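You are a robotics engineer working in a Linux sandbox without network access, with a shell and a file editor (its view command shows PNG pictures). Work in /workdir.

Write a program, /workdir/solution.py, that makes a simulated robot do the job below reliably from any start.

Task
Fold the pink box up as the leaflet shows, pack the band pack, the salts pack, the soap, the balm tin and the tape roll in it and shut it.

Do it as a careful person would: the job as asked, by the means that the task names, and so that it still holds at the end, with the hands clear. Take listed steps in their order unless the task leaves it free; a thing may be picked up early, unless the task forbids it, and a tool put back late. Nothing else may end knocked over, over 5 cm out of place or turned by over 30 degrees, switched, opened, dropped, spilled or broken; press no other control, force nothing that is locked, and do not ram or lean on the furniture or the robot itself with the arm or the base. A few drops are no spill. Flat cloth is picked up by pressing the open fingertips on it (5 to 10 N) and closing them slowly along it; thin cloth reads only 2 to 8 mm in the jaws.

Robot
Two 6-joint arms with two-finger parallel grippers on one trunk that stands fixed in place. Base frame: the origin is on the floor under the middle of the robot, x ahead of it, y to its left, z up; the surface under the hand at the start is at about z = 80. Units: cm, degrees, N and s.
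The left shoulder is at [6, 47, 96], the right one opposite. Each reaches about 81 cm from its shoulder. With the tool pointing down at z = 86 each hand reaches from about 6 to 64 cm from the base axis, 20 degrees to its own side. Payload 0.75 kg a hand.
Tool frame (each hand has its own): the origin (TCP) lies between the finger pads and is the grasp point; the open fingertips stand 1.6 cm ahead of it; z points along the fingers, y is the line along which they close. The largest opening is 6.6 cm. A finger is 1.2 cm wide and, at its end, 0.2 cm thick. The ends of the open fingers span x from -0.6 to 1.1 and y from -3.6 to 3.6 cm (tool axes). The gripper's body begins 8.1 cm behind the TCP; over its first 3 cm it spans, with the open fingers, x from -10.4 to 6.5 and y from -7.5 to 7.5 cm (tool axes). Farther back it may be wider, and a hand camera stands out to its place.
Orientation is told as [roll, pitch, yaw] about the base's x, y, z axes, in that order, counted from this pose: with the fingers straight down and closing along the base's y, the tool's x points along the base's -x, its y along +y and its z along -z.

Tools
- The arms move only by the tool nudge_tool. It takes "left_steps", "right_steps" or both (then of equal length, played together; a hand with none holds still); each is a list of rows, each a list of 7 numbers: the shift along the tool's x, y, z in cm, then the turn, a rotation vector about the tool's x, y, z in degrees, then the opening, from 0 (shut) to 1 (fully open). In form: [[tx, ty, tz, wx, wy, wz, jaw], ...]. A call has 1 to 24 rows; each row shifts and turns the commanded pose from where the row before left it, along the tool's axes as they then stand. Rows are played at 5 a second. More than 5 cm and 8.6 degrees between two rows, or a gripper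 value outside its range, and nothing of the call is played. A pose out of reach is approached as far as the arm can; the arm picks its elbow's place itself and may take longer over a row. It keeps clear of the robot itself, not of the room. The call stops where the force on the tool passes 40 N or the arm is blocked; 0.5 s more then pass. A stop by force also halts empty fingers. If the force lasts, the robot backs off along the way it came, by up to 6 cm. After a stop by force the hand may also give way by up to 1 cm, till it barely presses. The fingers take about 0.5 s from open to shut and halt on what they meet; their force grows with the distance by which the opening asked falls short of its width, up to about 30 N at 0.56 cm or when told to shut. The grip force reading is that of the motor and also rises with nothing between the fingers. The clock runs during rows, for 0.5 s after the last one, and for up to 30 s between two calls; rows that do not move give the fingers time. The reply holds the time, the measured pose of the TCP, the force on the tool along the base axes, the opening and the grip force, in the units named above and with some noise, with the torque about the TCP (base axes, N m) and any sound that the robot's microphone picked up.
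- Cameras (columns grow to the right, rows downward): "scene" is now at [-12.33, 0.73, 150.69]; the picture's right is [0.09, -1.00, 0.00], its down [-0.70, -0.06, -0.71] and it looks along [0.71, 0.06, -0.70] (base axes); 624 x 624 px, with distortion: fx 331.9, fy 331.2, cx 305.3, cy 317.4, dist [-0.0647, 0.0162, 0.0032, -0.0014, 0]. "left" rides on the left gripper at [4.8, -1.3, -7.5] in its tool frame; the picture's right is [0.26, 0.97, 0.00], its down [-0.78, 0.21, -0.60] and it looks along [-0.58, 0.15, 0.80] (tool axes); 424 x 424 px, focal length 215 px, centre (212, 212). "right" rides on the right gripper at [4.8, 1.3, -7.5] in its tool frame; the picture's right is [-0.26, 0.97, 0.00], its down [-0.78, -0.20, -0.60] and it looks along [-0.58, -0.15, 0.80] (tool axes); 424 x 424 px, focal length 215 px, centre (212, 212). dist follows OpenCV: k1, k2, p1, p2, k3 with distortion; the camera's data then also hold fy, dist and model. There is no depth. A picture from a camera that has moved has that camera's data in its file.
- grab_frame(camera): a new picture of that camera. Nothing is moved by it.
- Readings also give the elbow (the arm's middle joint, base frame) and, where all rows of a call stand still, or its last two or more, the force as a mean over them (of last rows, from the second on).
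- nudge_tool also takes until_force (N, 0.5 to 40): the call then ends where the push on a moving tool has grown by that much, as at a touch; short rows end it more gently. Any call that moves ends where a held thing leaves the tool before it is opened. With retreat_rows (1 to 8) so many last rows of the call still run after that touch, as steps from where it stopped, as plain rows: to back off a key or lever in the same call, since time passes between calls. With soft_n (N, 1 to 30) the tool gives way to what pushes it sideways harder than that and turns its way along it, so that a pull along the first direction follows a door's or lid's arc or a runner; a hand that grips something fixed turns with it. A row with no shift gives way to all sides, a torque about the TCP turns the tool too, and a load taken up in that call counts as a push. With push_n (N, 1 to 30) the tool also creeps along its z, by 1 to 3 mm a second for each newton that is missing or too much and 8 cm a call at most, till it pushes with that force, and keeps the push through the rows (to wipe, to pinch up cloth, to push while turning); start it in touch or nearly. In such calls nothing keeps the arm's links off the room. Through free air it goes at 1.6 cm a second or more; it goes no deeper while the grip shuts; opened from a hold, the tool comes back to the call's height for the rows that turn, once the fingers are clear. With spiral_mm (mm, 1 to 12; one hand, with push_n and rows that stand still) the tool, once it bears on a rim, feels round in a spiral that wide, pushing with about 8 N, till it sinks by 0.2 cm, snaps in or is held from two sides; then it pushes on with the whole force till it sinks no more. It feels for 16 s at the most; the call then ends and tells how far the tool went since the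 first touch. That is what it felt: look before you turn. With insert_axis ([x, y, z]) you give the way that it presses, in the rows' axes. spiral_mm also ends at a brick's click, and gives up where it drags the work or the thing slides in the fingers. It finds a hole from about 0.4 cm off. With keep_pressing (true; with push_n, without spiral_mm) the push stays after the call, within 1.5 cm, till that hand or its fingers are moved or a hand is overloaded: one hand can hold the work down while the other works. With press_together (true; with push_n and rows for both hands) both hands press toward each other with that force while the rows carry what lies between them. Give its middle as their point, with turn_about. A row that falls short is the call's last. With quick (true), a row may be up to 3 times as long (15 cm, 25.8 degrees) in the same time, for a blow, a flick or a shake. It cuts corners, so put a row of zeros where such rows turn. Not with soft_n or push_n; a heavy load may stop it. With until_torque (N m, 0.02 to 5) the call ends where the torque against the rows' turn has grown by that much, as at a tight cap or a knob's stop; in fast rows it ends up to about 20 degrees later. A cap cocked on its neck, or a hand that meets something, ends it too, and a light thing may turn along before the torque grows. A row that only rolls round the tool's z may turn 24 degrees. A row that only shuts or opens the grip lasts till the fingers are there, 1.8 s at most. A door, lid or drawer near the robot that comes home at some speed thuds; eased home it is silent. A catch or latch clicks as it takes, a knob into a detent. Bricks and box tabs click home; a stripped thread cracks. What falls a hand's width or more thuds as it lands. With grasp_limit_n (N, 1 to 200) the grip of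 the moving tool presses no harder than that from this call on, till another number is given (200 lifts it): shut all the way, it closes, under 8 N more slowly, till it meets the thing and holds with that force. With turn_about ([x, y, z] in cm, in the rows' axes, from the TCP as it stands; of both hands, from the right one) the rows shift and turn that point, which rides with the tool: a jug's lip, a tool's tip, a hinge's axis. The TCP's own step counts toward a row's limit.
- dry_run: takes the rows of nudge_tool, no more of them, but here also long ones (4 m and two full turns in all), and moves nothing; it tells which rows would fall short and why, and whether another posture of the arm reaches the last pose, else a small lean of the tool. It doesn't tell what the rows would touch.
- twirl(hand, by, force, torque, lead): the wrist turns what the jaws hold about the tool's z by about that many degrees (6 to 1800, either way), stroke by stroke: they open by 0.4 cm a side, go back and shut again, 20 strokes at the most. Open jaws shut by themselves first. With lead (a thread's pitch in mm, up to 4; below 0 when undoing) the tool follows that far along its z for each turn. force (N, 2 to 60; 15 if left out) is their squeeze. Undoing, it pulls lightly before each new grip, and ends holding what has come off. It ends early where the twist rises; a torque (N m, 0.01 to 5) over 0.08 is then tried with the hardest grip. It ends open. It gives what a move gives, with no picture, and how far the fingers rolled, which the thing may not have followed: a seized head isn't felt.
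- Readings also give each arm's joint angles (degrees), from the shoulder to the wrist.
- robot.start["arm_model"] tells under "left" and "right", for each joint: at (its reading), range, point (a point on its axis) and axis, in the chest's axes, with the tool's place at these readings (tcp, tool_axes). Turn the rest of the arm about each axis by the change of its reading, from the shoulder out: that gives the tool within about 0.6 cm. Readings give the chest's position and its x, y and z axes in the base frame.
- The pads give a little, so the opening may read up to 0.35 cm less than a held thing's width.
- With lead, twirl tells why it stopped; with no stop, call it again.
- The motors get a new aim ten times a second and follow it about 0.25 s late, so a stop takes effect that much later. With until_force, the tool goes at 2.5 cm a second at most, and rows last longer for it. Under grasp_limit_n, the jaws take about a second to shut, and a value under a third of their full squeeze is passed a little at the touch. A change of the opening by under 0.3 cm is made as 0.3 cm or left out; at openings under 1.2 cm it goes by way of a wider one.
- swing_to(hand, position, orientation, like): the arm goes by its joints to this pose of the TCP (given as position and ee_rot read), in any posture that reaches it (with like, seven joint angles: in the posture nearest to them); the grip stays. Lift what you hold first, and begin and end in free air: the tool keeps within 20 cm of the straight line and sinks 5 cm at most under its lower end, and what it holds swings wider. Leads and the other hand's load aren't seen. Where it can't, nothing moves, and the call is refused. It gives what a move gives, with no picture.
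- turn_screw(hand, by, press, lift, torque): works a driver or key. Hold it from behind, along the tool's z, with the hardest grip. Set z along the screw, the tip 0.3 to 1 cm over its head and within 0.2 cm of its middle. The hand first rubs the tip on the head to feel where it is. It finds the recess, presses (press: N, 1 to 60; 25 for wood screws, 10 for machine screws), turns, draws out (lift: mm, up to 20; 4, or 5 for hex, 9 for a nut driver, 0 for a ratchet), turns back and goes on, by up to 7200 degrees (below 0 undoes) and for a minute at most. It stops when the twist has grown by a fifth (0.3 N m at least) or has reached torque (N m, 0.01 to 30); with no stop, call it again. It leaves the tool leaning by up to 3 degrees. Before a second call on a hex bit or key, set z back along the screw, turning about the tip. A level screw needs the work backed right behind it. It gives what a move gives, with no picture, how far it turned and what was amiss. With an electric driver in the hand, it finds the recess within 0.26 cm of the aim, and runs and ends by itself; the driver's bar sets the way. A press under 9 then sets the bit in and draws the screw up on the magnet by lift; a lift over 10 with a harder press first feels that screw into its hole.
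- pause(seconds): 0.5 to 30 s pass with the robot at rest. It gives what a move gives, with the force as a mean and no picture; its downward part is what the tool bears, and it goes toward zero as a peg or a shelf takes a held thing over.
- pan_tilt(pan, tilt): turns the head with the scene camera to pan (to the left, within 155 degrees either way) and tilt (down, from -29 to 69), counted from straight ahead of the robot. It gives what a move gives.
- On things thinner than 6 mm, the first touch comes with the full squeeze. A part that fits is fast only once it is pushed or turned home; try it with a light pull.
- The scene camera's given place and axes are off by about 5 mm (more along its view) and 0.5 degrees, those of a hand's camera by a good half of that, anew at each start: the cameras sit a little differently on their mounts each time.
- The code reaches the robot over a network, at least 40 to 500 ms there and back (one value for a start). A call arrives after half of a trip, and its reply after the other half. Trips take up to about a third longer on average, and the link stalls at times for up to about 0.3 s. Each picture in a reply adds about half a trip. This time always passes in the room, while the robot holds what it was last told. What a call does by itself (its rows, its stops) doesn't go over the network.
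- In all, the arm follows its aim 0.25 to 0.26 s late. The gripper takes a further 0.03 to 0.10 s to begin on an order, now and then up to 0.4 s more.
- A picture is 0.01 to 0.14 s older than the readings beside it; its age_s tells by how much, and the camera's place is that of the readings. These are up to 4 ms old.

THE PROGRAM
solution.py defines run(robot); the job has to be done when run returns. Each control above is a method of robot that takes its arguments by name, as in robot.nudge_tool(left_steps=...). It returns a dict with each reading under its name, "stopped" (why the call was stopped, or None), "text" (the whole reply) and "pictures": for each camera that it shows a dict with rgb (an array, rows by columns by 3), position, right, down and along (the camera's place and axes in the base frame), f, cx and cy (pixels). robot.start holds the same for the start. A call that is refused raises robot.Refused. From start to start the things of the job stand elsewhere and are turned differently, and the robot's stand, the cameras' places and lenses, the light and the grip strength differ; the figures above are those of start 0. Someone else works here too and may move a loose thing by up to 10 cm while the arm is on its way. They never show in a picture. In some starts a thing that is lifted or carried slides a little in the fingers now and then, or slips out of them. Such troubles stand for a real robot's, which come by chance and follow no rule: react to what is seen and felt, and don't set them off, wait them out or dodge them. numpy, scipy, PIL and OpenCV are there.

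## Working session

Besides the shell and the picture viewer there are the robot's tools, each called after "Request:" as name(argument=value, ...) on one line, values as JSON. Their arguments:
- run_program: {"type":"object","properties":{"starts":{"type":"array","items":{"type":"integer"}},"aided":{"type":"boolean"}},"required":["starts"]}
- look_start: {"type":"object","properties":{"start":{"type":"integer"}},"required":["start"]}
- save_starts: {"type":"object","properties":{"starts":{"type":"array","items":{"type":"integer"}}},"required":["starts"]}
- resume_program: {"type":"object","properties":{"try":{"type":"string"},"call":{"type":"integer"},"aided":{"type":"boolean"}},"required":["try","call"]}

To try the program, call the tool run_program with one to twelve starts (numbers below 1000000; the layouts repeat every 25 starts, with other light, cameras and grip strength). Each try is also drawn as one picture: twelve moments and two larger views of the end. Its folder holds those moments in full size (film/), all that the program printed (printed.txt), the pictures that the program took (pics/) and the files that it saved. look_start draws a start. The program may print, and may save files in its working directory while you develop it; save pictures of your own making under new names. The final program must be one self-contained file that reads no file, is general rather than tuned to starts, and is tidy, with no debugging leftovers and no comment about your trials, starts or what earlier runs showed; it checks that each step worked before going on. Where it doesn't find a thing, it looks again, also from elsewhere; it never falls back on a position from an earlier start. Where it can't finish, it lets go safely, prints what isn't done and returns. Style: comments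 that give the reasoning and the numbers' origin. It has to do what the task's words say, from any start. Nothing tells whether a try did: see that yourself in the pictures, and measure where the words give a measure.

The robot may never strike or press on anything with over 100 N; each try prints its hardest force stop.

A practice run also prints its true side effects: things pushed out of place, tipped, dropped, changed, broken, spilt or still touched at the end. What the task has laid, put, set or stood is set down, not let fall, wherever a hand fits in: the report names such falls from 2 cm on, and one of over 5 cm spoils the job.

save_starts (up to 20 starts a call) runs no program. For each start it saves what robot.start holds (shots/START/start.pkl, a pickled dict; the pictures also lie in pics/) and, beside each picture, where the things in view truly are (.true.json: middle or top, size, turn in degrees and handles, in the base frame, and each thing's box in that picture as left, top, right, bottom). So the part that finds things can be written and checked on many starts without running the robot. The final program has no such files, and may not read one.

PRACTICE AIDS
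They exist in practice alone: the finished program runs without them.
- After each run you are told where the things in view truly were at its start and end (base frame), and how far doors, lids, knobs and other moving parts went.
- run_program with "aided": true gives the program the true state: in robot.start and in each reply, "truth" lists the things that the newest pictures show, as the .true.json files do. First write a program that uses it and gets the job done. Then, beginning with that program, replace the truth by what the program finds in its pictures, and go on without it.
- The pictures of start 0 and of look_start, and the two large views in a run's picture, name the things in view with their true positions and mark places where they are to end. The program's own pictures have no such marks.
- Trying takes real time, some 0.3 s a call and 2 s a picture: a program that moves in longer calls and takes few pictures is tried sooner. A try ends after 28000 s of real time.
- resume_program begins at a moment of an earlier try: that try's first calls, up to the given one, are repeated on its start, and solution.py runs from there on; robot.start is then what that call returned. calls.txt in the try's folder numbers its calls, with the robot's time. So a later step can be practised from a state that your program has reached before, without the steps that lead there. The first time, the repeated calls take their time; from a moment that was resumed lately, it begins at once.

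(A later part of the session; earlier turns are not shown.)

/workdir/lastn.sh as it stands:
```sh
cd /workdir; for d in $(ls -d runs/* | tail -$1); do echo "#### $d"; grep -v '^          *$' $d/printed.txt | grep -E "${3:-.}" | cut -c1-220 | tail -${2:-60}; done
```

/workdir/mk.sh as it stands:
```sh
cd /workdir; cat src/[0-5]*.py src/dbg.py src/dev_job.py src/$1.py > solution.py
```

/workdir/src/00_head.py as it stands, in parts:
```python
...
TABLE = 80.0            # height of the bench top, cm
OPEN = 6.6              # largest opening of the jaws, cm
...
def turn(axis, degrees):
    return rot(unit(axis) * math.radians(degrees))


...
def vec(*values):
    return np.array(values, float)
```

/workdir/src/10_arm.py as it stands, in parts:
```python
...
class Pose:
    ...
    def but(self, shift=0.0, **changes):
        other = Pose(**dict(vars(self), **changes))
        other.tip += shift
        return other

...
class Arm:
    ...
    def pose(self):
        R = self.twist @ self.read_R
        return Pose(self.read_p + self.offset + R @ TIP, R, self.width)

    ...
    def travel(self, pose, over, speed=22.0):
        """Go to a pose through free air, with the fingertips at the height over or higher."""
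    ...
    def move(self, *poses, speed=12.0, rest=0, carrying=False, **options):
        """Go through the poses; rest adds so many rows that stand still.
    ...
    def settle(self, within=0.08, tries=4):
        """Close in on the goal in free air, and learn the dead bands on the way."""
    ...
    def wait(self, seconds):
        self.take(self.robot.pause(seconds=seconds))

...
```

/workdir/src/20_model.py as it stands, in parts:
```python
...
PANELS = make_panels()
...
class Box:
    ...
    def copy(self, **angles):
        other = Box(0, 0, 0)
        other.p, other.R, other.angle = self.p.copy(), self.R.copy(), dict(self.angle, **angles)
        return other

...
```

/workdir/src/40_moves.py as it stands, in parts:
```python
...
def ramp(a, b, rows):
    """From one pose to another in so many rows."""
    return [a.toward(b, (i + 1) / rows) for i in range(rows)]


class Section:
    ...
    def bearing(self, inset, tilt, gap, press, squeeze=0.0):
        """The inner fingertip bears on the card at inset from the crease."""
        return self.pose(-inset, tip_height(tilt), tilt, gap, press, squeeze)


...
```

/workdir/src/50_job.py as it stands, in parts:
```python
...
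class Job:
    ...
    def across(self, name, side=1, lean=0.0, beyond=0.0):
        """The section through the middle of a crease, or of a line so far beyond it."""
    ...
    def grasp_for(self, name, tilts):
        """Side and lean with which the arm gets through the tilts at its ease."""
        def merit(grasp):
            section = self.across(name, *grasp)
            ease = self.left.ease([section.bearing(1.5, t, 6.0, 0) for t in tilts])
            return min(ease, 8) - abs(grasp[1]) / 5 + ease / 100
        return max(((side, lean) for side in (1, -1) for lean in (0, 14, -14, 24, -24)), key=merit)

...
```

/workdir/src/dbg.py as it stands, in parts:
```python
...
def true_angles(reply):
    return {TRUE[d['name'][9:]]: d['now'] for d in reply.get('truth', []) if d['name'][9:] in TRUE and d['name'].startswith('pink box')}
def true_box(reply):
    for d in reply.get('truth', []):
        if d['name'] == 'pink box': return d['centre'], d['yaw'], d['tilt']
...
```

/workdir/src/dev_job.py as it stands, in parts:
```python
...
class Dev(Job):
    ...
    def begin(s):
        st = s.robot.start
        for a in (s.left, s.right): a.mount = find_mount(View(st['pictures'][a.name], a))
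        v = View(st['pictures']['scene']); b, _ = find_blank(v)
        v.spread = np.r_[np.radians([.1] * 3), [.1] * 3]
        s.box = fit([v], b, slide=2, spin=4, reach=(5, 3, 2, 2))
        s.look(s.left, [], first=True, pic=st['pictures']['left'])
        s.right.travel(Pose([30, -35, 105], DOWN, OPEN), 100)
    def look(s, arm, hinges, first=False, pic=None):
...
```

Request:
run_program(starts=[16,12,3,0], aided=true)

```text
start 16: the program ran to its end; ended at 171 s after 102 calls; force stops 0; side effects: none; picture: runs/029_start16/film.png
truly, at the start (base frame, cm): pink box middle [49.6, 24.3, 80.1], turned -3.0 degrees; band pack middle [48.5, -4.4, 81.5], turned -87.0 degrees; pink box inside top [49.6, 24.5, 80.3], turned -3.0 degrees; salts pack middle [41.1, -4.2, 81.6], turned -94.0 degrees; soap middle [33.8, -4.3, 81.3], turned -88.0 degrees; balm tin middle [45.0, -14.2, 81.3], turned -90.0 degrees; tape roll middle [36.5, -14.2, 81.6], turned -90.0 degrees; dark goods tray middle [41.0, -9.0, 80.5], turned -90.0 degrees; add key middle [58.1, -10.5, 85.9], slid to -0.0 (shut 0.0, open 0.2); start key middle [58.1, -14.5, 85.9], slid to -0.0 (shut 0.0, open 0.2); pink box left front ear middle [35.4, 14.3, 80.1], turned to -0.0 degrees (shut 90.0, open 0.0); pink box left side middle [36.0, 25.0, 80.1], turned to 0.0 degrees (shut 90.0, open 0.0); clear key middle [58.1, -18.5, 85.9], slid to -0.0 (shut 0.0, open 0.2); hold timer middle [57.5, -14.5, 82.9], turned -90.0 degrees; pink box left back ear middle [36.6, 35.6, 80.1], turned to 0.0 degrees (shut 90.0, open 0.0); strap ring middle [54.7, -24.5, 80.2], turned 0.0 degrees
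truly, at the end (base frame, cm): pink box middle [61.0, 19.4, 80.2], turned -2.0 degrees; band pack middle [48.5, -4.5, 81.5], turned -87.0 degrees; pink box inside top [61.0, 19.5, 80.3], turned -2.0 degrees; salts pack middle [41.1, -4.3, 81.6], turned -94.0 degrees; soap middle [33.8, -4.3, 81.3], turned -88.0 degrees; balm tin middle [45.0, -14.3, 81.3], turned -90.0 degrees; tape roll middle [36.5, -14.2, 81.6], turned -90.0 degrees; pink box left lid wing middle [49.4, 40.9, 81.0], turned to 27.2 degrees (shut 90.0, open 0.0); pink box lid middle [61.7, 40.1, 80.1], turned to 0.0 degrees (shut 90.0, open 0.0); pink box left back ear middle [47.8, 30.4, 80.2], turned to 0.1 degrees (shut 90.0, open 0.0); pink box lid flap middle [62.1, 49.5, 81.1], turned to 27.6 degrees (shut 90.0, open 0.0); pink box back wall middle [61.4, 30.0, 80.2], turned to -0.0 degrees (shut 90.0, open 0.0); pink box left side middle [47.3, 19.9, 80.2], turned to 1.1 degrees (shut 90.0, open 0.0); pink box right lid wing middle [74.3, 39.9, 80.2], turned to 0.1 degrees (shut 90.0, open 0.0); middle bench drawer middle [50.0, 25.0, 66.8], slid to 0.0 (shut 0.0, open 36.0); pink box right back ear middle [74.9, 29.4, 80.2], turned to 0.0 degrees (shut 90.0, open 0.0)
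truly, parts that move: add key slides from 0 (shut) to 2 (open) mm: -0 at the start, -0 to -0 on the way, -0 at the end; start key slides from 0 (shut) to 2 (open) mm: -0 at the start, -0 to -0 on the way, -0 at the end; pink box left front ear turns from 90 (shut) to 0 (open) degrees: -0 at the start, -0 to 0.1 on the way, 0.1 at the end; pink box left side turns from 90 (shut) to 0 (open) degrees: 0 at the start, 0 to 1.2 on the way, 1.1 at the end; clear key slides from 0 (shut) to 2 (open) mm: -0 at the start, -0 to -0 on the way, -0 at the end; pink box left back ear turns from 90 (shut) to 0 (open) degrees: 0 at the start, 0 to 0.1 on the way, 0.1 at the end; pink box front wall turns from 90 (shut) to 0 (open) degrees: -0 at the start, -0 to 0.1 on the way, 0.1 at the end; pink box wall top turns from 90 (shut) to 0 (open) degrees: -0 at the start, -0 to -0 on the way, 0 at the end

start 12: the program ran to its end; ended at 225 s after 139 calls; force stops 2, the hardest at 49 N; side effects: kit box lid is still touched; kit box left dust is still touched; picture: runs/029_start12/film.png
truly, at the start (base frame, cm): pink box middle [37.5, 15.6, 80.1], turned -12.0 degrees; band pack middle [43.4, -15.1, 81.5], turned -88.0 degrees; pink box inside top [37.5, 15.8, 80.3], turned -12.0 degrees; salts pack middle [36.0, -14.8, 81.6], turned -95.0 degrees; soap middle [28.7, -14.8, 81.3], turned -89.0 degrees; balm tin middle [39.7, -24.9, 81.3], turned -91.0 degrees; tape roll middle [31.2, -24.8, 81.6], turned -91.0 degrees; pink box wall top middle [34.7, 2.5, 80.1], turned to -0.0 degrees (shut 90.0, open 0.0); pink box front wall middle [35.3, 5.2, 80.1], turned to -0.0 degrees (shut 90.0, open 0.0); pink box left front ear middle [22.0, 7.9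, 80.1], turned to -0.0 degrees (shut 90.0, open 0.0); pink box inner wall middle [34.2, -0.2, 80.1], turned to -0.0 degrees (shut 90.0, open 0.0); pink box left side middle [24.2, 18.4, 80.1], turned to 0.0 degrees (shut 90.0, open 0.0); dark goods tray middle [35.8, -19.6, 80.5], turned -91.0 degrees; pink box right front ear middle [48.6, 2.3, 80.1], turned to -0.0 degrees (shut 90.0, open 0.0); add key middle [53.1, -20.5, 85.9], slid to -0.0 (shut 0.0, open 0.2); start key middle [53.1, -24.5, 85.9], slid to -0.0 (shut 0.0, open 0.2)
truly, at the end (base frame, cm): pink box middle [55.3, 5.3, 80.2], turned -11.0 degrees; band pack middle [43.3, -17.2, 81.5], turned -93.0 degrees; pink box inside top [55.3, 5.5, 80.3], turned -11.0 degrees; salts pack middle [36.0, -16.3, 81.6], turned -100.0 degrees; soap middle [28.7, -15.6, 81.3], turned -94.0 degrees; balm tin middle [38.9, -26.6, 81.3], turned -96.0 degrees; tape roll middle [30.4, -25.7, 81.6], turned -96.0 degrees; pink box left lid wing middle [47.1, 28.4, 80.2], turned to 0.2 degrees (shut 90.0, open 0.0); pink box lid middle [59.4, 25.6, 80.1], turned to 0.0 degrees (shut 90.0, open 0.0); pink box left back ear middle [44.0, 18.3, 80.2], turned to 0.9 degrees (shut 90.0, open 0.0); pink box lid flap middle [61.2, 34.9, 81.0], turned to 24.3 degrees (shut 90.0, open 0.0); pink box back wall middle [57.4, 15.7, 80.2], turned to -0.0 degrees (shut 90.0, open 0.0); middle bench drawer middle [45.0, 15.0, 66.8], slid to 0.0 (shut 0.0, open 36.0); pink box left side middle [42.0, 7.9, 80.2], turned to 0.4 degrees (shut 90.0, open 0.0); pink box right lid wing middle [71.8, 23.5, 80.2], turned to 0.2 degrees (shut 90.0, open 0.0); pink box right back ear middle [70.7, 13.0, 80.2], turned to 0.7 degrees (shut 90.0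, open 0.0)
truly, parts that move: pink box wall top turns from 90 (shut) to 0 (open) degrees: -0 at the start, -0 to -0 on the way, -0 at the end; pink box front wall turns from 90 (shut) to 0 (open) degrees: -0 at the start, -0 to 0.1 on the way, 0 at the end; pink box left front ear turns from 90 (shut) to 0 (open) degrees: -0 at the start, -0 to 0.1 on the way, 0 at the end; pink box inner wall turns from 90 (shut) to 0 (open) degrees: -0 at the start, -0 to -0 on the way, -0 at the end; pink box left side turns from 90 (shut) to 0 (open) degrees: 0 at the start, 0 to 1 on the way, 0.4 at the end; pink box right front ear turns from 90 (shut) to 0 (open) degrees: -0 at the start, -0 to -0 on the way, -0 at the end; add key slides from 0 (shut) to 2 (open) mm: -0 at the start, -0 to -0 on the way, -0 at the end; start key slides from 0 (shut) to 2 (open) mm: -0 at the start, -0 to -0 on the way, -0 at the end

start 3: the program ran to its end; ended at 345 s after 212 calls; force stops 2, the hardest at 52 N; side effects: cork block was pushed out of place; kit box lid is still touched; kit box left dust is still touched; picture: runs/029_start3/film.png
truly, at the start (base frame, cm): pink box middle [44.5, 36.3, 80.1], turned -7.0 degrees; band pack middle [48.5, 5.6, 81.5], turned -87.0 degrees; pink box inside top [44.6, 36.5, 80.3], turned -7.0 degrees; salts pack middle [41.1, 5.8, 81.6], turned -94.0 degrees; soap middle [33.8, 5.7, 81.3], turned -88.0 degrees; balm tin middle [45.0, -4.2, 81.3], turned -90.0 degrees; tape roll middle [36.5, -4.2, 81.6], turned -90.0 degrees; dark goods tray middle [41.0, 1.0, 80.5], turned -90.0 degrees; pink box left front ear middle [29.7, 27.4, 80.1], turned to -0.0 degrees (shut 90.0, open 0.0); pink box front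 wall middle [43.2, 25.8, 80.1], turned to -0.0 degrees (shut 90.0, open 0.0); pink box left side middle [31.0, 38.1, 80.1], turned to 0.0 degrees (shut 90.0, open 0.0); pink box wall top middle [42.8, 23.0, 80.1], turned to -0.0 degrees (shut 90.0, open 0.0); add key middle [58.1, -0.5, 85.9], slid to -0.0 (shut 0.0, open 0.2); start key middle [58.1, -4.5, 85.9], slid to -0.0 (shut 0.0, open 0.2); pink box inner wall middle [42.4, 20.3, 80.1], turned to -0.0 degrees (shut 90.0, open 0.0); clear key middle [58.1, -8.5, 85.9], slid to -0.0 (shut 0.0, open 0.2)
truly, at the end (base frame, cm): pink box middle [61.3, 28.6, 80.2], turned -4.0 degrees; band pack middle [48.5, 5.6, 81.5], turned -87.0 degrees; pink box inside top [61.3, 28.8, 80.3], turned -4.0 degrees; salts pack middle [41.1, 5.8, 81.6], turned -94.0 degrees; soap middle [33.8, 5.7, 81.3], turned -88.0 degrees; balm tin middle [45.0, -4.2, 81.3], turned -90.0 degrees; tape roll middle [36.5, -4.2, 81.6], turned -90.0 degrees; pink box left lid wing middle [50.2, 50.5, 80.2], turned to 0.2 degrees (shut 90.0, open 0.0); pink box left back ear middle [48.5, 40.1, 80.2], turned to 0.1 degrees (shut 90.0, open 0.0); pink box lid middle [62.7, 49.3, 80.1], turned to 0.0 degrees (shut 90.0, open 0.0); pink box lid flap middle [63.4, 58.7, 81.0], turned to 25.6 degrees (shut 90.0, open 0.0); pink box back wall middle [62.0, 39.2, 80.2], turned to -0.0 degrees (shut 90.0, open 0.0); pink box left side middle [47.7, 29.5, 80.2], turned to 0.6 degrees (shut 90.0, open 0.0); middle bench drawer middle [50.0, 35.0, 66.8], slid to 0.0 (shut 0.0, open 36.0); pink box right lid wing middle [75.3, 48.8, 80.2], turned to 0.2 degrees (shut 90.0, open 0.0); pink box right back ear middle [75.6, 38.2, 80.2], turned to 0.0 degrees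 (shut 90.0, open 0.0)
truly, parts that move: pink box left front ear turns from 90 (shut) to 0 (open) degrees: -0 at the start, -0 to 0.1 on the way, 0.1 at the end; pink box front wall turns from 90 (shut) to 0 (open) degrees: -0 at the start, -0.3 to 0.1 on the way, 0 at the end; pink box left side turns from 90 (shut) to 0 (open) degrees: 0 at the start, 0 to 1.3 on the way, 0.6 at the end; pink box wall top turns from 90 (shut) to 0 (open) degrees: -0 at the start, -0 to 44 on the way, 14.7 at the end; add key slides from 0 (shut) to 2 (open) mm: -0 at the start, -0 to -0 on the way, -0 at the end; start key slides from 0 (shut) to 2 (open) mm: -0 at the start, -0 to -0 on the way, -0 at the end; pink box inner wall turns from 90 (shut) to 0 (open) degrees: -0 at the start, -1 to 14.9 on the way, 1.2 at the end; clear key slides from 0 (shut) to 2 (open) mm: -0 at the start, -0 to -0 on the way, -0 at the end

start 0: the program ran to its end; ended at 380 s after 191 calls; force stops 0; side effects: kit box lid is still touched; kit box left dust is still touched; picture: runs/029_start0/film.png
truly, at the start (base frame, cm): pink box middle [44.4, 25.4, 80.1], turned -34.0 degrees; band pack middle [42.6, -4.0, 81.5], turned -84.0 degrees; pink box inside top [44.5, 25.6, 80.3], turned -34.0 degrees; salts pack middle [35.2, -4.2, 81.6], turned -91.0 degrees; soap middle [27.9, -4.6, 81.3], turned -85.0 degrees; balm tin middle [39.6, -13.9, 81.3], turned -87.0 degrees; tape roll middle [31.1, -14.4, 81.6], turned -87.0 degrees; dark goods tray middle [35.4, -9.0, 80.5], turned -87.0 degrees; add key middle [53.1, -10.5, 85.9], slid to -0.0 (shut 0.0, open 0.2); start key middle [53.1, -14.5, 85.9], slid to -0.0 (shut 0.0, open 0.2); clear key middle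 [53.1, -18.5, 85.9], slid to -0.0 (shut 0.0, open 0.2); hold timer middle [52.5, -14.5, 82.9], turned -90.0 degrees; pink box left front ear middle [27.1, 24.0, 80.1], turned to -0.0 degrees (shut 90.0, open 0.0); pink box wall top middle [37.0, 14.3, 80.1], turned to -0.0 degrees (shut 90.0, open 0.0); pink box front wall middle [38.5, 16.6, 80.1], turned to -0.0 degrees (shut 90.0, open 0.0); pink box inner wall middle [35.4, 12.0, 80.1], turned to -0.0 degrees (shut 90.0, open 0.0)
truly, at the end (base frame, cm): pink box middle [55.4, 11.5, 80.4], turned -17.0 degrees; band pack middle [41.8, -7.6, 81.5], turned -95.0 degrees; pink box inside top [55.4, 11.7, 80.6], turned -17.0 degrees; salts pack middle [34.9, -5.3, 81.6], turned -95.0 degrees; soap middle [27.6, -5.2, 81.3], turned -89.0 degrees; balm tin middle [38.6, -15.3, 81.3], turned -91.0 degrees; tape roll middle [30.1, -15.2, 81.6], turned -91.0 degrees; pink box left lid wing middle [49.5, 35.3, 80.3], turned to 3.9 degrees (shut 90.0, open 0.0); pink box left back ear middle [45.5, 25.6, 80.6], turned to 0.4 degrees (shut 90.0, open 0.0); pink box lid middle [61.5, 31.3, 80.1], turned to 0.5 degrees (shut 90.0, open 0.0); pink box lid flap middle [64.3, 40.5, 80.2], turned to 0.1 degrees (shut 90.0, open 0.0); pink box back wall middle [58.5, 21.6, 80.2], turned to 1.1 degrees (shut 90.0, open 0.0); middle bench drawer middle [45.0, 25.0, 66.8], slid to 0.0 (shut 0.0, open 36.0); pink box left side middle [42.4, 15.5, 80.9], turned to 11.7 degrees (shut 90.0, open 0.0); pink box right lid wing middle [73.6, 27.9, 80.2], turned to 0.1 degrees (shut 90.0, open 0.0); pink box right back ear middle [71.5, 17.6, 80.2], turned to 1.1 degrees (shut 90.0, open 0.0)
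truly, parts that move: add key slides from 0 (shut) to 2 (open) mm: -0 at the start, -0 to -0 on the way, -0 at the end; start key slides from 0 (shut) to 2 (open) mm: -0 at the start, -0 to -0 on the way, -0 at the end; clear key slides from 0 (shut) to 2 (open) mm: -0 at the start, -0 to -0 on the way, -0 at the end; pink box left front ear turns from 90 (shut) to 0 (open) degrees: -0 at the start, -0 to 0.1 on the way, 0.1 at the end; pink box wall top turns from 90 (shut) to 0 (open) degrees: -0 at the start, -0 to 43.7 on the way, 17.3 at the end; pink box front wall turns from 90 (shut) to 0 (open) degrees: -0 at the start, -0.1 to 0.4 on the way, -0 at the end; pink box inner wall turns from 90 (shut) to 0 (open) degrees: -0 at the start, -0 to 15.4 on the way, 0.8 at the end; pink box left side turns from 90 (shut) to 0 (open) degrees: 0 at the start, 0 to 11.7 on the way, 11.7 at the end
```

```bash
cd /workdir; sh lastn.sh 4 70 'FOLD|FAIL|pinch|stroke|STOP|Error' | sed -e 's/tw \[[^]]*\]//' -e 's/ err / /' -e 's/the force on the tool passed its limit//' -e 's/(the readings.*//' | cut -c1-130
```

```text
#### runs/029_start0
FOLD side-
   pinch slid 0.08 spare -0.31 amiss 0.0 [ 0.  -0.2  0.1] w5.8/6.6 gf 9.1 F [-8  2 16] [44.3, 25.5] 
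   stroke 63 [ 0.3  0.2 -1.4] w1.4/4.9 gf 0.1 F [-10   6   3] [45.9, 25.1] 
   pinch slid 0.07 spare -0.28 amiss 0.0 [ 0.1 -0.2  0.1] w5.8/6.6 gf 9.1 F [-5  0 15] [46.2, 24.9] 
   stroke 63 [ 0.2  0.1 -1.4] w1.3/5.0 gf 0.0 F [-12   6   2] [47.7, 24.5] 
   pinch slid 0.05 spare -0.12 amiss 0.0 [0.2 0.1 0.1] w5.9/6.6 gf 8.6 F [ 6 -2 18] [47.9, 24.3] 
   stroke 63 [ 0.2  0.  -1.6] w1.1/5.1 gf 0.2 F [-12   6   6] [49.1, 23.7] 
   pinch slid 0.13 spare -0.23 amiss 0.0 [ 0.1 -0.1  0.1] w5.8/6.6 gf 8.4 F [-4  1 19] [49.1, 23.7] 
   stroke 63 [ 0.2  0.1 -1.7] w0.5/5.0 gf 0.1 F [-14   7   5] [50.5, 23.4] 
   pinch slid 0.12 spare -0.31 amiss 0.0 [ 0.1 -0.1  0.1] w5.8/6.6 gf 9.4 F [-9  3 15] [50.7, 23.3] 
   stroke 63 [ 0.3 -0.  -1.6] w0.8/4.9 gf 0.0 F [-13   9   7] [52.0, 23.0] 
   pinch slid 0.10 spare -0.31 amiss 0.0 [ 0.1 -0.   0.2] w5.8/6.6 gf 8.4 F [-5  2 16] [52.0, 23.0] 
   stroke 63 [ 0.4 -0.2 -1.3] w1.7/4.9 gf 0.1 F [-12   7   9] [53.5, 22.6] side-=11
   pinch slid 0.11 spare -0.36 amiss 0.0 [ 0.1 -0.1  0.1] w5.7/6.6 gf 8.7 F [-9  3 14] [54.2, 22.5] 
FAIL a pose is out of the left arm's reach
FOLD side+
FAIL a pose is out of the left arm's reach
FOLD inner
   pinch slid -0.00 spare -0.01 amiss 0.0 [-0.3  0.3 -0.1] w6.0/6.6 gf 9.0 F [-12  11  16] [54.1, 22.5] 
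   stroke 60 [-0.2  0.5 -1.4] w0.3/5.3 gf 0.1 F [ 3 -3 11] [53.8, 23.2] 
   pinch slid 0.07 spare 0.02 amiss 0.0 [-0.1  0.3 -0.2] w6.1/6.6 gf 9.0 F [-14  11  18] [54.7, 23.9] 
   stroke 60 [ 0.1 -1.2  0.5] w5.5/5.4 gf 5.7 F [-13  -5  22] [54.7, 24.5] inner=15 top=44
FOLD wing+
FAIL a pose is out of the left arm's reach
FOLD flap
   pinch slid -0.02 spare 0.45 amiss 0.0 [-0.3 -0.2  0.1] w6.5/6.6 gf 9.1 F [-20  -2  18] [55.1, 25.7] 
   stroke 60 [-1.3  0.1 -1.6] w2.8/5.6 gf 0.1 F [ 6  4 12] [54.8, 25.2] 
   pinch slid 0.18 spare 0.12 amiss 0.0 [-0.4 -0.2 -0.1] w6.2/6.6 gf 9.6 F [-19  -1  19] [54.5, 24.4] 
   stroke 60 [-1.3 -0.2 -1.9] w1.8/5.3 gf 0.2 F [4 1 9] [54.5, 23.8] 
   pinch slid 0.26 spare 0.23 amiss 0.0 [-0.2 -0.1 -0.1] w6.3/6.6 gf 9.0 F [-2 -1 17] [54.3, 22.9] 
   stroke 60 [-1.1 -0.1 -1.8] w2.4/5.4 gf 0.2 F [5 2 7] [54.3, 22.1] 
   pinch slid 0.60 spare -0.15 amiss 0.0 [-0.2  0.  -0.1] w5.9/6.6 gf 7.7 F [-9 -2 16] [54.1, 21.2] 
   stroke 60 [-1.3  0.  -1.8] w2.3/5.0 gf 0.0 F [4 3 8] [53.8, 20.4] 
   pinch slid 0.53 spare -0.09 amiss 0.0 [-0.1  0.1 -0.1] w6.0/6.6 gf 8.0 F [-9  1 16] [53.6, 19.8] 
   stroke 60 [-1.2 -0.2 -1.9] w2.0/5.1 gf 0.1 F [4 1 5] [53.4, 18.7] 
   pinch slid 0.92 spare -0.47 amiss 0.6 [-0.3  0.3 -0.1] w5.6/6.6 gf 7.3 F [-9  2 15] [53.2, 18.0] 
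   pinch slid 0.35 spare 0.12 amiss 0.0 [-0.4 -0.1 -0.1] w6.2/6.6 gf 8.2 F [-6  2 15] [53.2, 17.9] 
   stroke 60 [-1.  -0.1 -1.7] w2.8/5.3 gf 0.1 F [1 3 7] [53.4, 16.8] 
   pinch slid 0.45 spare -0.09 amiss 0.0 [-0.3  0.  -0. ] w6.0/6.6 gf 7.9 F [-3  3 14] [53.2, 16.7] 
   stroke 60 [-0.8 -0.2 -1.4] w3.2/5.1 gf 0.1 F [-10   6   7] [53.2, 15.5] 
   pinch slid 0.52 spare -0.31 amiss 0.0 [-0.2  0.   0.1] w5.8/6.6 gf 7.2 F [-2  2 14] [53.1, 14.8] 
   stroke 60 [-0.8 -0.3 -1.6] w2.0/4.8 gf 0.0 F [-9  5  5] [53.1, 13.8] 
   pinch slid 0.68 spare -0.23 amiss 0.0 [-0.1  0.3  0.2] w5.8/6.6 gf 7.6 F [-7  3 15] [53.3, 13.7] 
   stroke 60 [-0.7 -0.1 -1.5] w1.9/4.9 gf 0.0 F [-7  7  7] [53.5, 12.7] 
FAIL the flap panel would not fold
FOLD wing-
   pinch slid 0.03 spare -0.15 amiss 0.0 [0.2 0.1 0.3] w5.9/6.6 gf 8.4 F [-7  2 18] [53.4, 11.9] 
   stroke 60 [ 0.3  0.1 -1.4] w0.0/5.0 gf 18.1 F [3 0 4] [54.5, 11.8] wing-=4
   pinch slid 0.11 spare -0.06 amiss 0.0 [ 0.3 -0.   0.4] w6.0/6.6 gf 8.9 F [ 5 -2 21] [55.4, 11.5] 
FAIL a pose is out of the left arm's reach
#### runs/029_start12
FOLD side-
   pinch slid 0.43 spare -0.67 amiss 0.0 [-0.1  0.1 -0. ] w5.4/6.6 gf 10.0 F [-1  1 11] [37.3, 15.6] 
   stroke 63 [ 0.2  0.1 -1.2] w0.0/4.6 gf 0.1 F [-10   7   5] [38.3, 15.5] 
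   pinch slid 0.24 spare -0.60 amiss 0.0 [ 0.1  0.  -0.1] w5.5/6.6 gf 9.1 F [-3  5 12] [38.6, 15.4] 
   stroke 63 [ 0.3 -0.  -1.3] w0.0/4.7 gf 0.1 F [-11   5   6] [40.0, 15.2] 
   pinch slid 0.25 spare -0.42 amiss 0.0 [ 0.   0.2 -0.1] w5.6/6.6 gf 9.0 F [-3  0 13] [41.4, 15.0] 
   stroke 64 [ 0.2 -0.1 -1.4] w0.0/4.8 gf 12.4 F [-12   6   9] [42.3, 14.8] 
   pinch slid 0.23 spare -0.42 amiss 0.0 [ 0.1  0.1 -0. ] w5.6/6.6 gf 8.5 F [ 1 -1 16] [42.3, 14.8] 
   stroke 63 [ 0.1 -0.1 -1.3] w0.0/4.8 gf 5.8 F [-12   7   8] [43.1, 14.5] 
   pinch slid 0.11 spare -0.32 amiss 0.0 [ 0.2 -0.  -0. ] w5.7/6.6 gf 8.5 F [-5  8 14] [43.1, 14.6] 
   stroke 64 [ 0.1 -0.3 -1.1] w0.5/4.9 gf 0.0 F [-11   4  12] [43.9, 14.4] 
   pinch slid 0.16 spare -0.29 amiss 0.0 [0.2 0.2 0. ] w5.8/6.6 gf 9.4 F [-2  3 13] [45.3, 14.2] 
   stroke 63 [ 0.  -0.1 -1.4] w0.0/5.0 gf 13.8 F [-14   5  11] [45.9, 14.2] 
   STOP 54 stopped in row 2 (left hand):  at 40 N 
   STOP 60 stopped in row 3 (left hand):  at 49 N 
   pinch slid 3.25 spare -6.06 amiss 0.6 [ 0.  -0.   0.1] w0.0/6.6 gf 25.9 F [-1  1  1] [50.8, 14.0] 
   pinch slid -0.10 spare -0.39 amiss 0.0 [ 0.3 -0.1  0. ] w5.7/6.6 gf 10.0 F [-6  5 13] [50.9, 13.8] 
FAIL a pose is out of the left arm's reach
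FOLD side+
FAIL a pose is out of the left arm's reach
FOLD inner
FAIL a pose is out of the left arm's reach
FOLD wing+
FAIL a pose is out of the left arm's reach
FOLD flap
   pinch slid -0.00 spare -0.11 amiss 0.0 [-0.1 -0.3 -0. ] w6.0/6.6 gf 9.3 F [-8  3 23] [51.0, 13.8] 
   stroke 60 [-0.1 -0.2 -0.9] w2.5/5.0 gf 0.0 F [-9  7 10] [51.2, 12.1] flap=2
   pinch slid 0.07 spare -0.10 amiss 0.0 [ 0.1 -0.3 -0. ] w6.0/6.6 gf 9.0 F [-16   2  14] [51.0, 11.4] 
   stroke 60 [ 0.1 -0.1 -0.8] w3.0/5.1 gf 0.0 F [-7  6  9] [51.3, 9.7] flap=6
   pinch slid 0.05 spare -0.16 amiss 0.0 [ 0.1 -0.3 -0.1] w5.9/6.6 gf 9.6 F [-16   3  16] [51.5, 8.9] 
   stroke 60 [ 0.2  0.9 -0.1] w5.1/5.0 gf 6.1 F [-9 12 16] [52.0, 7.3] flap=56
FOLD wing-
   pinch slid 0.07 spare -0.08 amiss 0.0 [0.2 0.1 0.2] w6.0/6.6 gf 9.7 F [-4  2 18] [51.9, 7.0] 
   stroke 60 [ 0.3  0.2 -0.6] w1.6/5.1 gf 0.1 F [-4 -1 12] [52.5, 6.8] 
   pinch slid 0.27 spare -0.39 amiss 0.0 [0.1 0.2 0.1] w5.7/6.6 gf 8.4 F [ 2  2 16] [53.2, 6.4] 
   stroke 60 [-0.   0.2 -0.6] w1.7/4.8 gf 0.1 F [-15   3  17] [53.6, 6.2] 
   pinch slid 0.28 spare -0.36 amiss 0.0 [0.  0.1 0.1] w5.7/6.6 gf 9.2 F [-4  1 14] [54.0, 5.8] 
   stroke 60 [ 0.4  0.3 -0.7] w1.4/4.8 gf 0.1 F [-15   5  14] [54.9, 5.6] 
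   pinch slid 0.21 spare -0.32 amiss 0.0 [0.1 0.2 0.1] w5.7/6.6 gf 9.6 F [-7  0 14] [55.3, 5.3] 
FAIL a pose is out of the left arm's reach
#### runs/029_start16
FOLD side-
   pinch slid 0.17 spare -0.18 amiss 0.0 [-0.  -0.   0.1] w5.9/6.6 gf 9.0 F [-4  4 16] [49.5, 24.3] 
   stroke 63 [ 0.   0.2 -1.6] w1.0/5.1 gf 0.1 F [-12   4   4] [50.6, 24.2] 
   pinch slid 0.11 spare -0.46 amiss 0.0 [-0.   0.1  0.1] w5.6/6.6 gf 8.9 F [-6  2 16] [50.7, 24.1] 
   stroke 63 [ 0.1  0.2 -1.6] w0.4/4.8 gf 0.0 F [-12   4   3] [52.1, 23.9] 
   pinch slid 0.20 spare -0.21 amiss 0.0 [0.  0.  0.1] w5.8/6.6 gf 9.0 F [-1  4 14] [52.5, 23.8] 
   stroke 63 [ 0.1  0.2 -1.8] w0.0/5.0 gf 8.9 F [-13   5   3] [53.8, 23.6] 
   pinch slid 0.16 spare -0.38 amiss 0.0 [-0.   0.1  0.1] w5.7/6.6 gf 9.0 F [-4  5 17] [54.1, 23.5] 
   stroke 63 [ 0.1 -0.  -1.7] w0.6/4.9 gf 0.1 F [-12   4   7] [55.1, 23.3] 
   pinch slid 0.19 spare -0.21 amiss 0.0 [-0.   0.1  0.1] w5.8/6.6 gf 3.1 F [-4  4 17] [55.3, 23.2] 
   stroke 63 [ 0.1  0.1 -1.9] w0.1/5.0 gf 0.0 F [-18   6   7] [56.5, 23.1] 
   pinch slid 0.29 spare -0.43 amiss 0.0 [-0.   0.   0.1] w5.6/6.6 gf 8.9 F [-4  5 18] [57.1, 22.9] 
FAIL a pose is out of the left arm's reach
FOLD side+
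FAIL a pose is out of the left arm's reach
FOLD inner
FAIL a pose is out of the left arm's reach
FOLD wing+
FAIL a pose is out of the left arm's reach
FOLD flap
   pinch slid 0.01 spare -0.18 amiss 0.0 [-0.1 -0.3  0.1] w5.9/6.6 gf 9.0 F [-14  -1  24] [57.1, 23.0] 
   stroke 60 [ 0.2  0.2 -0.5] w1.3/5.0 gf 0.0 F [-3  7 15] [57.2, 22.7] flap=8
   pinch slid 0.03 spare 0.11 amiss 0.0 [-0.1 -0.5  0.1] w6.2/6.6 gf 9.2 F [ 5 -2 22] [57.3, 21.1] 
   stroke 60 [0.2 1.1 0.5] w5.3/5.3 gf 7.5 F [-12  11  22] [57.8, 20.5] flap=61
FOLD wing-
   pinch slid 0.08 spare -0.12 amiss 0.0 [0.1 0.1 0.1] w5.9/6.6 gf 8.2 F [-2  0 19] [57.8, 19.7] 
   stroke 60 [ 0.4  0.1 -0.7] w2.5/5.0 gf 0.1 F [-12   0  15] [58.8, 19.6] wing-=8
   pinch slid 0.07 spare -0.00 amiss 0.0 [ 0.2 -0.   0.1] w6.0/6.6 gf 9.5 F [ 0 -2 17] [59.1, 19.4] 
   stroke 60 [0.2 0.2 0.1] w5.2/5.2 gf 7.9 F [-21   2  23] [61.0, 19.5] wing-=60
#### runs/029_start3
FOLD side-
   pinch slid 0.59 spare -0.79 amiss 0.0 [-0.3 -0.  -0. ] w5.3/6.6 gf 8.0 F [-6  3  9] [44.3, 36.3] 
   stroke 63 [ 0.4 -0.  -1.3] w0.0/4.5 gf 0.1 F [-11   3   3] [45.4, 36.3] 
   pinch slid 0.27 spare -0.48 amiss 0.0 [-0.1  0.1 -0.1] w5.6/6.6 gf 9.3 F [-6  4 10] [45.7, 36.2] 
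   stroke 63 [ 0.4 -0.  -1.3] w0.6/4.8 gf 0.3 F [-10   3   3] [47.2, 36.2] 
   pinch slid 0.29 spare -0.52 amiss 0.0 [-0.   0.1  0. ] w5.5/6.6 gf 9.1 F [-6  3  9] [47.3, 36.1] 
   stroke 63 [ 0.3  0.1 -1.4] w0.0/4.7 gf 5.5 F [-12   2   2] [48.7, 36.0] 
   pinch slid 0.35 spare -0.38 amiss 0.0 [ 0.  0. -0.] w5.7/6.6 gf 9.2 F [-4  1 12] [48.7, 36.0] 
   stroke 64 [ 0.3  0.  -1.5] w0.0/4.9 gf 0.1 F [-12   2   2] [50.2, 35.8] 
   pinch slid 0.35 spare -0.42 amiss 0.0 [-0.   0.1  0. ] w5.6/6.6 gf 9.0 F [-2  3 15] [50.4, 35.8] 
   stroke 63 [ 0.2  0.  -1.7] w0.0/4.8 gf 3.6 F [-14   3   2] [51.4, 35.7] 
   pinch slid 0.16 spare -0.52 amiss 0.0 [-0.   0.1 -0. ] w5.5/6.6 gf 8.8 F [-5  1 13] [51.5, 35.7] 
   stroke 63 [ 0.2  0.1 -1.7] w0.0/4.7 gf 15.1 F [-14   4   2] [52.6, 35.6] 
   pinch slid 0.10 spare -0.31 amiss 0.0 [ 0.2  0.1 -0. ] w5.8/6.6 gf 8.9 F [-5  3 16] [52.7, 35.6] 
   stroke 64 [ 0.2  0.1 -1.8] w0.0/4.9 gf 13.2 F [-15   2   6] [54.1, 35.4] 
   pinch slid 0.18 spare -0.42 amiss 0.0 [ 0.1 -0.1  0. ] w5.6/6.6 gf 8.7 F [-2  0 14] [53.8, 35.4] 
   stroke 63 [ 0.   0.1 -1.7] w0.0/4.8 gf 1.3 F [-18   3   6] [54.9, 35.4] 
   pinch slid 0.13 spare -0.48 amiss 0.0 [ 0.1 -0.  -0. ] w5.6/6.6 gf 8.9 F [-4 -2 15] [55.0, 35.4] 
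   stroke 63 [ 0.   0.1 -1.7] w0.0/4.8 gf 25.1 F [-17   3   7] [56.1, 35.4] 
   pinch slid 0.15 spare -0.31 amiss 0.0 [ 0.1 -0.   0. ] w5.8/6.6 gf 8.6 F [-4  0 12] [56.2, 35.4] 
FAIL a pose is out of the left arm's reach
FOLD side+
FAIL a pose is out of the left arm's reach
FOLD inner
   pinch slid 0.01 spare 0.03 amiss 0.0 [-0.1  0.3 -0.2] w6.1/6.6 gf 9.4 F [10 -6 22] [56.0, 35.4] 
   stroke 60 [-0.7  0.3 -1.4] w1.9/5.4 gf 0.1 F [ 8 -3 14] [56.0, 37.3] top=14
   pinch slid 0.39 spare -0.38 amiss 0.0 [-0.   0.1 -0.2] w5.7/6.6 gf 6.1 F [-15   8  11] [56.6, 38.2] 
   stroke 60 [-0.6 -1.1 -0.1] w5.2/5.0 gf 6.2 F [  6 -10  18] [56.5, 39.4] inner=14 top=40
   pinch slid 0.27 spare -0.08 amiss 0.0 [ 0.3  0.1 -0.2] w6.0/6.6 gf 9.2 F [-7  4 15] [57.0, 39.3] 
   stroke 60 [-0.6 -1.2 -0.1] w5.4/5.3 gf 6.8 F [  3 -10  18] [56.5, 40.2] inner=15 top=44
FOLD wing+
FAIL a pose is out of the left arm's reach
FOLD flap
   STOP 127 stopped in row 5 (left hand):  at 52 N 
   STOP 128 stopped in row 5 (left hand):  at 49 N 
   pinch slid 3.39 spare -6.06 amiss 0.6 [0.1 0.1 0.2] w0.0/6.6 gf 0.0 F [1 1 2] [56.6, 40.3] 
   pinch slid 0.05 spare 0.03 amiss 0.0 [-0.2 -0.2 -0.2] w6.1/6.6 gf 9.1 F [-3  0 19] [56.6, 40.4] 
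   stroke 60 [-0.7  0.2 -1.1] w2.1/5.2 gf 0.0 F [ 4  4 10] [56.5, 39.4] 
   pinch slid 0.02 spare 0.06 amiss 0.0 [-0.2 -0.3 -0.2] w6.1/6.6 gf 9.8 F [-4 -3 19] [56.6, 38.6] 
   stroke 60 [-0.8  0.2 -1.2] w2.1/5.2 gf 0.0 F [ 6  4 12] [56.5, 37.6] 
   pinch slid 0.45 spare -0.38 amiss 0.0 [ 0.1  0.1 -0.1] w5.7/6.6 gf 8.7 F [-16  -7  12] [56.9, 37.0] 
   stroke 60 [-0.8  0.2 -1.1] w1.6/4.8 gf 0.0 F [ 5  4 12] [56.5, 35.9] 
   pinch slid 0.03 spare -0.01 amiss 0.0 [-0.3 -0.3 -0.2] w6.0/6.6 gf 8.6 F [ 4  3 20] [56.7, 35.3] 
   stroke 60 [-0.8  0.3 -1.1] w2.2/5.1 gf 0.0 F [ 6  2 10] [56.7, 34.4] 
   pinch slid 0.70 spare -0.25 amiss 0.0 [-0.   0.  -0.1] w5.8/6.6 gf 5.8 F [-4 -2 12] [56.9, 33.7] 
   stroke 60 [-0.8  0.4 -1. ] w2.2/4.9 gf 0.1 F [ 3  5 12] [56.8, 32.7] 
   pinch slid 0.10 spare 0.13 amiss 0.0 [-0.1 -0.3 -0.2] w6.2/6.6 gf 9.1 F [-15  -6  15] [56.9, 32.2] 
   stroke 60 [-0.8  0.1 -1.3] w1.4/5.3 gf 0.2 F [6 2 9] [56.8, 31.4] flap=5
   pinch slid 0.09 spare 0.07 amiss 0.0 [-0.1 -0.3 -0.1] w6.1/6.6 gf 8.9 F [-16  -5  15] [57.0, 30.8] 
   stroke 60 [-0.6  1.2 -0.1] w5.3/5.2 gf 6.3 F [ 4  8 17] [57.3, 29.7] flap=59
FOLD wing-
   pinch slid 0.04 spare -0.38 amiss 0.0 [0.1 0.  0. ] w5.7/6.6 gf 9.3 F [-8 -1 18] [57.5, 29.0] 
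   stroke 60 [ 0.4 -0.4 -0.9] w1.8/4.8 gf 0.2 F [-17   1  13] [59.3, 28.9] 
   pinch slid 0.10 spare -0.31 amiss 0.0 [0.1 0.  0. ] w5.8/6.6 gf 8.7 F [-9  3 16] [59.7, 28.9] 
   stroke 60 [ 0.5 -0.3 -1. ] w1.8/4.9 gf 0.0 F [-18   1  13] [61.1, 28.6] 
   pinch slid 0.28 spare -0.04 amiss 0.0 [-0.2  0.   0. ] w6.0/6.6 gf 6.3 F [ 6 -1 20] [61.3, 28.6] 
FAIL a pose is out of the left arm's reach
```

```bash
cd /workdir
cat > src/x8.py <<'E'
def attempt(J, name, grasp, tilt, press, p1, p2, pause=0):
    arm = J.left
    length = PANELS[name].length
    tb = true_box(arm.reply)
    if tb: J.box.p, J.box.R = vec(*tb[0][:2], TABLE), turn(Z, tb[1])
    s = J.across(name, *grasp); o0 = s.origin.copy()
    inset = min(1.5, OPEN - 0.45 - length)
    def rep(text):
        now = arm.pose(); sg = np.sign(now.R[:, 1] @ s.out)
        rt = math.degrees(math.asin(now.R[2, 1] * sg)); tb = true_box(arm.reply)
        sh = (vec(*tb[0][:2], TABLE) - J.box.p) @ s.out if tb else 0
        i, o = (now.tip + k * sg * now.gap / 2 * now.R[:, 1] - o0 for k in (-1, 1))
        th = true_angles(arm.reply).get(name, np.nan)
        print('  %-8s rt %.1f th %.1f w %.2f | in u %.2f v %.2f | out r %.2f a %.1f | box %.1f gf %.0f' % (text, rt, th, now.gap, i @ s.out - sh, i[2], np.hypot(o @ s.out - sh, o[2] - .15), math.degrees(math.atan2(o[2] - .15, o @ s.out - sh)), sh, arm.reply['left_finger_force']), np.round(arm.reply['left_force']).astype(int))
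        return th
    print(name, tilt, press, p1, p2)
    arm.move(s.pose(-inset, 1.1, tilt, OPEN)); arm.settle(0.12, 2); rep('hover')
    arm.move(*ramp(arm.goal, s.bearing(inset, tilt, OPEN, press), 3)); rep('press')
    arm.move(arm.goal.but(squeeze=OPEN), rest=4, grasp_limit_n=p1); rep('pinch')
    now = arm.pose()
    s.origin += s.out * ((now.tip - s.origin) @ s.out - now.gap / 2 + inset)
    arm.goal = s.bearing(inset, tilt, now.gap, press, OPEN)
    for t in (1, 4, 8, 12, 16, 21):
        arm.move(*ramp(arm.goal, s.bearing(inset, t, now.gap, press + 3, OPEN), 1), grasp_limit_n=p2); th = rep('t%d' % t)
        if t == 4 and pause: arm.wait(pause); rep('pause')
        if arm.width < now.gap - 1: break
    w = arm.width
    lifted = arm.goal.but(0.8 * Z, gap=arm.width, press=0.0, squeeze=0.0)
    arm.move(*ramp(arm.goal.but(gap=arm.width, squeeze=0.0), lifted, 2), lifted.but(.5 * Z, gap=min(OPEN, w + 1)), s.pose(-inset, 3, 0, OPEN))
def script(J):
    J.begin()
    for name in ('side-', 'side+'):
        grasp = J.grasp_for(name, range(-3, 30, 10)); print(name, grasp)
        for v in [(-2.1, 12, 9, 9, 4), (-2.1, 16, 6, 6, 0)]:
            J.left.travel(J.across(name, *grasp).pose(-2, 7.5, 0, OPEN), TABLE + 7); J.look(J.left, [name])
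            attempt(J, name, grasp, *v)
E
sh mk.sh x8
```

```text
(no output)
```

Request:
run_program(starts=[12,3], aided=true)

```text
start 12: the program ran to its end; ended at 81 s after 56 calls; force stops 1, the hardest at 50 N; side effects: none; picture: runs/030_start12/film.png
truly, at the start (base frame, cm): pink box middle [37.5, 15.6, 80.1], turned -12.0 degrees; band pack middle [43.4, -15.1, 81.5], turned -88.0 degrees; pink box inside top [37.5, 15.8, 80.3], turned -12.0 degrees; salts pack middle [36.0, -14.8, 81.6], turned -95.0 degrees; soap middle [28.7, -14.8, 81.3], turned -89.0 degrees; balm tin middle [39.7, -24.9, 81.3], turned -91.0 degrees; tape roll middle [31.2, -24.8, 81.6], turned -91.0 degrees; pink box wall top middle [34.7, 2.5, 80.1], turned to -0.0 degrees (shut 90.0, open 0.0); pink box front wall middle [35.3, 5.2, 80.1], turned to -0.0 degrees (shut 90.0, open 0.0); pink box left front ear middle [22.0, 7.9, 80.1], turned to -0.0 degrees (shut 90.0, open 0.0); pink box inner wall middle [34.2, -0.2, 80.1], turned to -0.0 degrees (shut 90.0, open 0.0); pink box left side middle [24.2, 18.4, 80.1], turned to 0.0 degrees (shut 90.0, open 0.0); dark goods tray middle [35.8, -19.6, 80.5], turned -91.0 degrees; pink box right front ear middle [48.6, 2.3, 80.1], turned to -0.0 degrees (shut 90.0, open 0.0); add key middle [53.1, -20.5, 85.9], slid to -0.0 (shut 0.0, open 0.2); start key middle [53.1, -24.5, 85.9], slid to -0.0 (shut 0.0, open 0.2)
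truly, at the end (base frame, cm): pink box middle [37.6, 15.2, 80.2], turned -11.0 degrees; band pack middle [43.4, -15.1, 81.5], turned -88.0 degrees; pink box inside top [37.6, 15.4, 80.3], turned -11.0 degrees; salts pack middle [36.0, -14.8, 81.6], turned -95.0 degrees; soap middle [28.7, -14.8, 81.3], turned -89.0 degrees; balm tin middle [39.7, -24.9, 81.3], turned -91.0 degrees; tape roll middle [31.2, -24.8, 81.6], turned -91.0 degrees; pink box right side middle [50.9, 12.5, 80.4], turned to 5.4 degrees (shut 90.0, open 0.0); pink box right back ear middle [53.0, 22.9, 80.4], turned to 0.0 degrees (shut 90.0, open 0.0); pink box right front ear middle [48.8, 2.0, 80.4], turned to 0.0 degrees (shut 90.0, open 0.0); pink box back wall middle [39.7, 25.6, 80.2], turned to -0.0 degrees (shut 90.0, open 0.0); pink box front wall middle [35.5, 4.8, 80.2], turned to 0.1 degrees (shut 90.0, open 0.0); middle bench drawer middle [45.0, 15.0, 66.8], slid to 0.0 (shut 0.0, open 36.0); pink box wall top middle [34.9, 2.1, 80.2], turned to -0.0 degrees (shut 90.0, open 0.0); pink box right lid wing middle [54.1, 33.3, 80.2], turned to 0.0 degrees (shut 90.0, open 0.0); pink box inner wall middle [34.4, -0.6, 80.2], turned to -0.0 degrees (shut 90.0, open 0.0)
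truly, parts that move: pink box wall top turns from 90 (shut) to 0 (open) degrees: -0 at the start, -0 to -0 on the way, -0 at the end; pink box front wall turns from 90 (shut) to 0 (open) degrees: -0 at the start, -0 to 0.1 on the way, 0.1 at the end; pink box left front ear turns from 90 (shut) to 0 (open) degrees: -0 at the start, -0 to -0 on the way, 0 at the end; pink box inner wall turns from 90 (shut) to 0 (open) degrees: -0 at the start, -0 to -0 on the way, -0 at the end; pink box left side turns from 90 (shut) to 0 (open) degrees: 0 at the start, 0 to 33.3 on the way, 11.2 at the end; pink box right front ear turns from 90 (shut) to 0 (open) degrees: -0 at the start, -0 to -0 on the way, 0 at the end; add key slides from 0 (shut) to 2 (open) mm: -0 at the start, -0 to -0 on the way, -0 at the end; start key slides from 0 (shut) to 2 (open) mm: -0 at the start, -0 to -0 on the way, -0 at the end

start 3: the program ran to its end; ended at 72 s after 55 calls; force stops 1, the hardest at 47 N; side effects: none; picture: runs/030_start3/film.png
truly, at the start (base frame, cm): pink box middle [44.5, 36.3, 80.1], turned -7.0 degrees; band pack middle [48.5, 5.6, 81.5], turned -87.0 degrees; pink box inside top [44.6, 36.5, 80.3], turned -7.0 degrees; salts pack middle [41.1, 5.8, 81.6], turned -94.0 degrees; soap middle [33.8, 5.7, 81.3], turned -88.0 degrees; balm tin middle [45.0, -4.2, 81.3], turned -90.0 degrees; tape roll middle [36.5, -4.2, 81.6], turned -90.0 degrees; dark goods tray middle [41.0, 1.0, 80.5], turned -90.0 degrees; pink box left front ear middle [29.7, 27.4, 80.1], turned to -0.0 degrees (shut 90.0, open 0.0); pink box front wall middle [43.2, 25.8, 80.1], turned to -0.0 degrees (shut 90.0, open 0.0); pink box left side middle [31.0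, 38.1, 80.1], turned to 0.0 degrees (shut 90.0, open 0.0); pink box wall top middle [42.8, 23.0, 80.1], turned to -0.0 degrees (shut 90.0, open 0.0); add key middle [58.1, -0.5, 85.9], slid to -0.0 (shut 0.0, open 0.2); start key middle [58.1, -4.5, 85.9], slid to -0.0 (shut 0.0, open 0.2); pink box inner wall middle [42.4, 20.3, 80.1], turned to -0.0 degrees (shut 90.0, open 0.0); clear key middle [58.1, -8.5, 85.9], slid to -0.0 (shut 0.0, open 0.2)
truly, at the end (base frame, cm): pink box middle [43.5, 36.5, 80.2], turned -8.0 degrees; band pack middle [48.5, 5.6, 81.5], turned -87.0 degrees; pink box inside top [43.6, 36.7, 80.3], turned -8.0 degrees; salts pack middle [41.1, 5.8, 81.6], turned -94.0 degrees; soap middle [33.8, 5.7, 81.3], turned -88.0 degrees; balm tin middle [45.0, -4.2, 81.3], turned -90.0 degrees; tape roll middle [36.5, -4.2, 81.6], turned -90.0 degrees; pink box right side middle [57.0, 34.6, 80.6], turned to 10.6 degrees (shut 90.0, open 0.0); pink box right front ear middle [55.5, 24.0, 80.6], turned to 0.0 degrees (shut 90.0, open 0.0); pink box right back ear middle [58.4, 45.1, 80.6], turned to 0.0 degrees (shut 90.0, open 0.0); pink box front wall middle [42.1, 26.0, 80.2], turned to 0.3 degrees (shut 90.0, open 0.0); pink box back wall middle [45.0, 47.0, 80.1], turned to -0.0 degrees (shut 90.0, open 0.0); middle bench drawer middle [50.0, 35.0, 66.8], slid to 0.0 (shut 0.0, open 36.0); pink box wall top middle [41.7, 23.2, 80.2], turned to -0.0 degrees (shut 90.0, open 0.0); pink box inner wall middle [41.3, 20.5, 80.2], turned to -0.0 degrees (shut 90.0, open 0.0); pink box right lid wing middle [58.9, 55.6, 80.2], turned to 0.0 degrees (shut 90.0, open 0.0)
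truly, parts that move: pink box left front ear turns from 90 (shut) to 0 (open) degrees: -0 at the start, -0 to -0 on the way, 0 at the end; pink box front wall turns from 90 (shut) to 0 (open) degrees: -0 at the start, -0 to 0.4 on the way, 0.3 at the end; pink box left side turns from 90 (shut) to 0 (open) degrees: 0 at the start, 0 to 30.3 on the way, 9 at the end; pink box wall top turns from 90 (shut) to 0 (open) degrees: -0 at the start, -0 to -0 on the way, -0 at the end; add key slides from 0 (shut) to 2 (open) mm: -0 at the start, -0 to -0 on the way, -0 at the end; start key slides from 0 (shut) to 2 (open) mm: -0 at the start, -0 to -0 on the way, -0 at the end; pink box inner wall turns from 90 (shut) to 0 (open) degrees: -0 at the start, -0 to -0 on the way, -0 at the end; clear key slides from 0 (shut) to 2 (open) mm: -0 at the start, -0 to -0 on the way, -0 at the end
```

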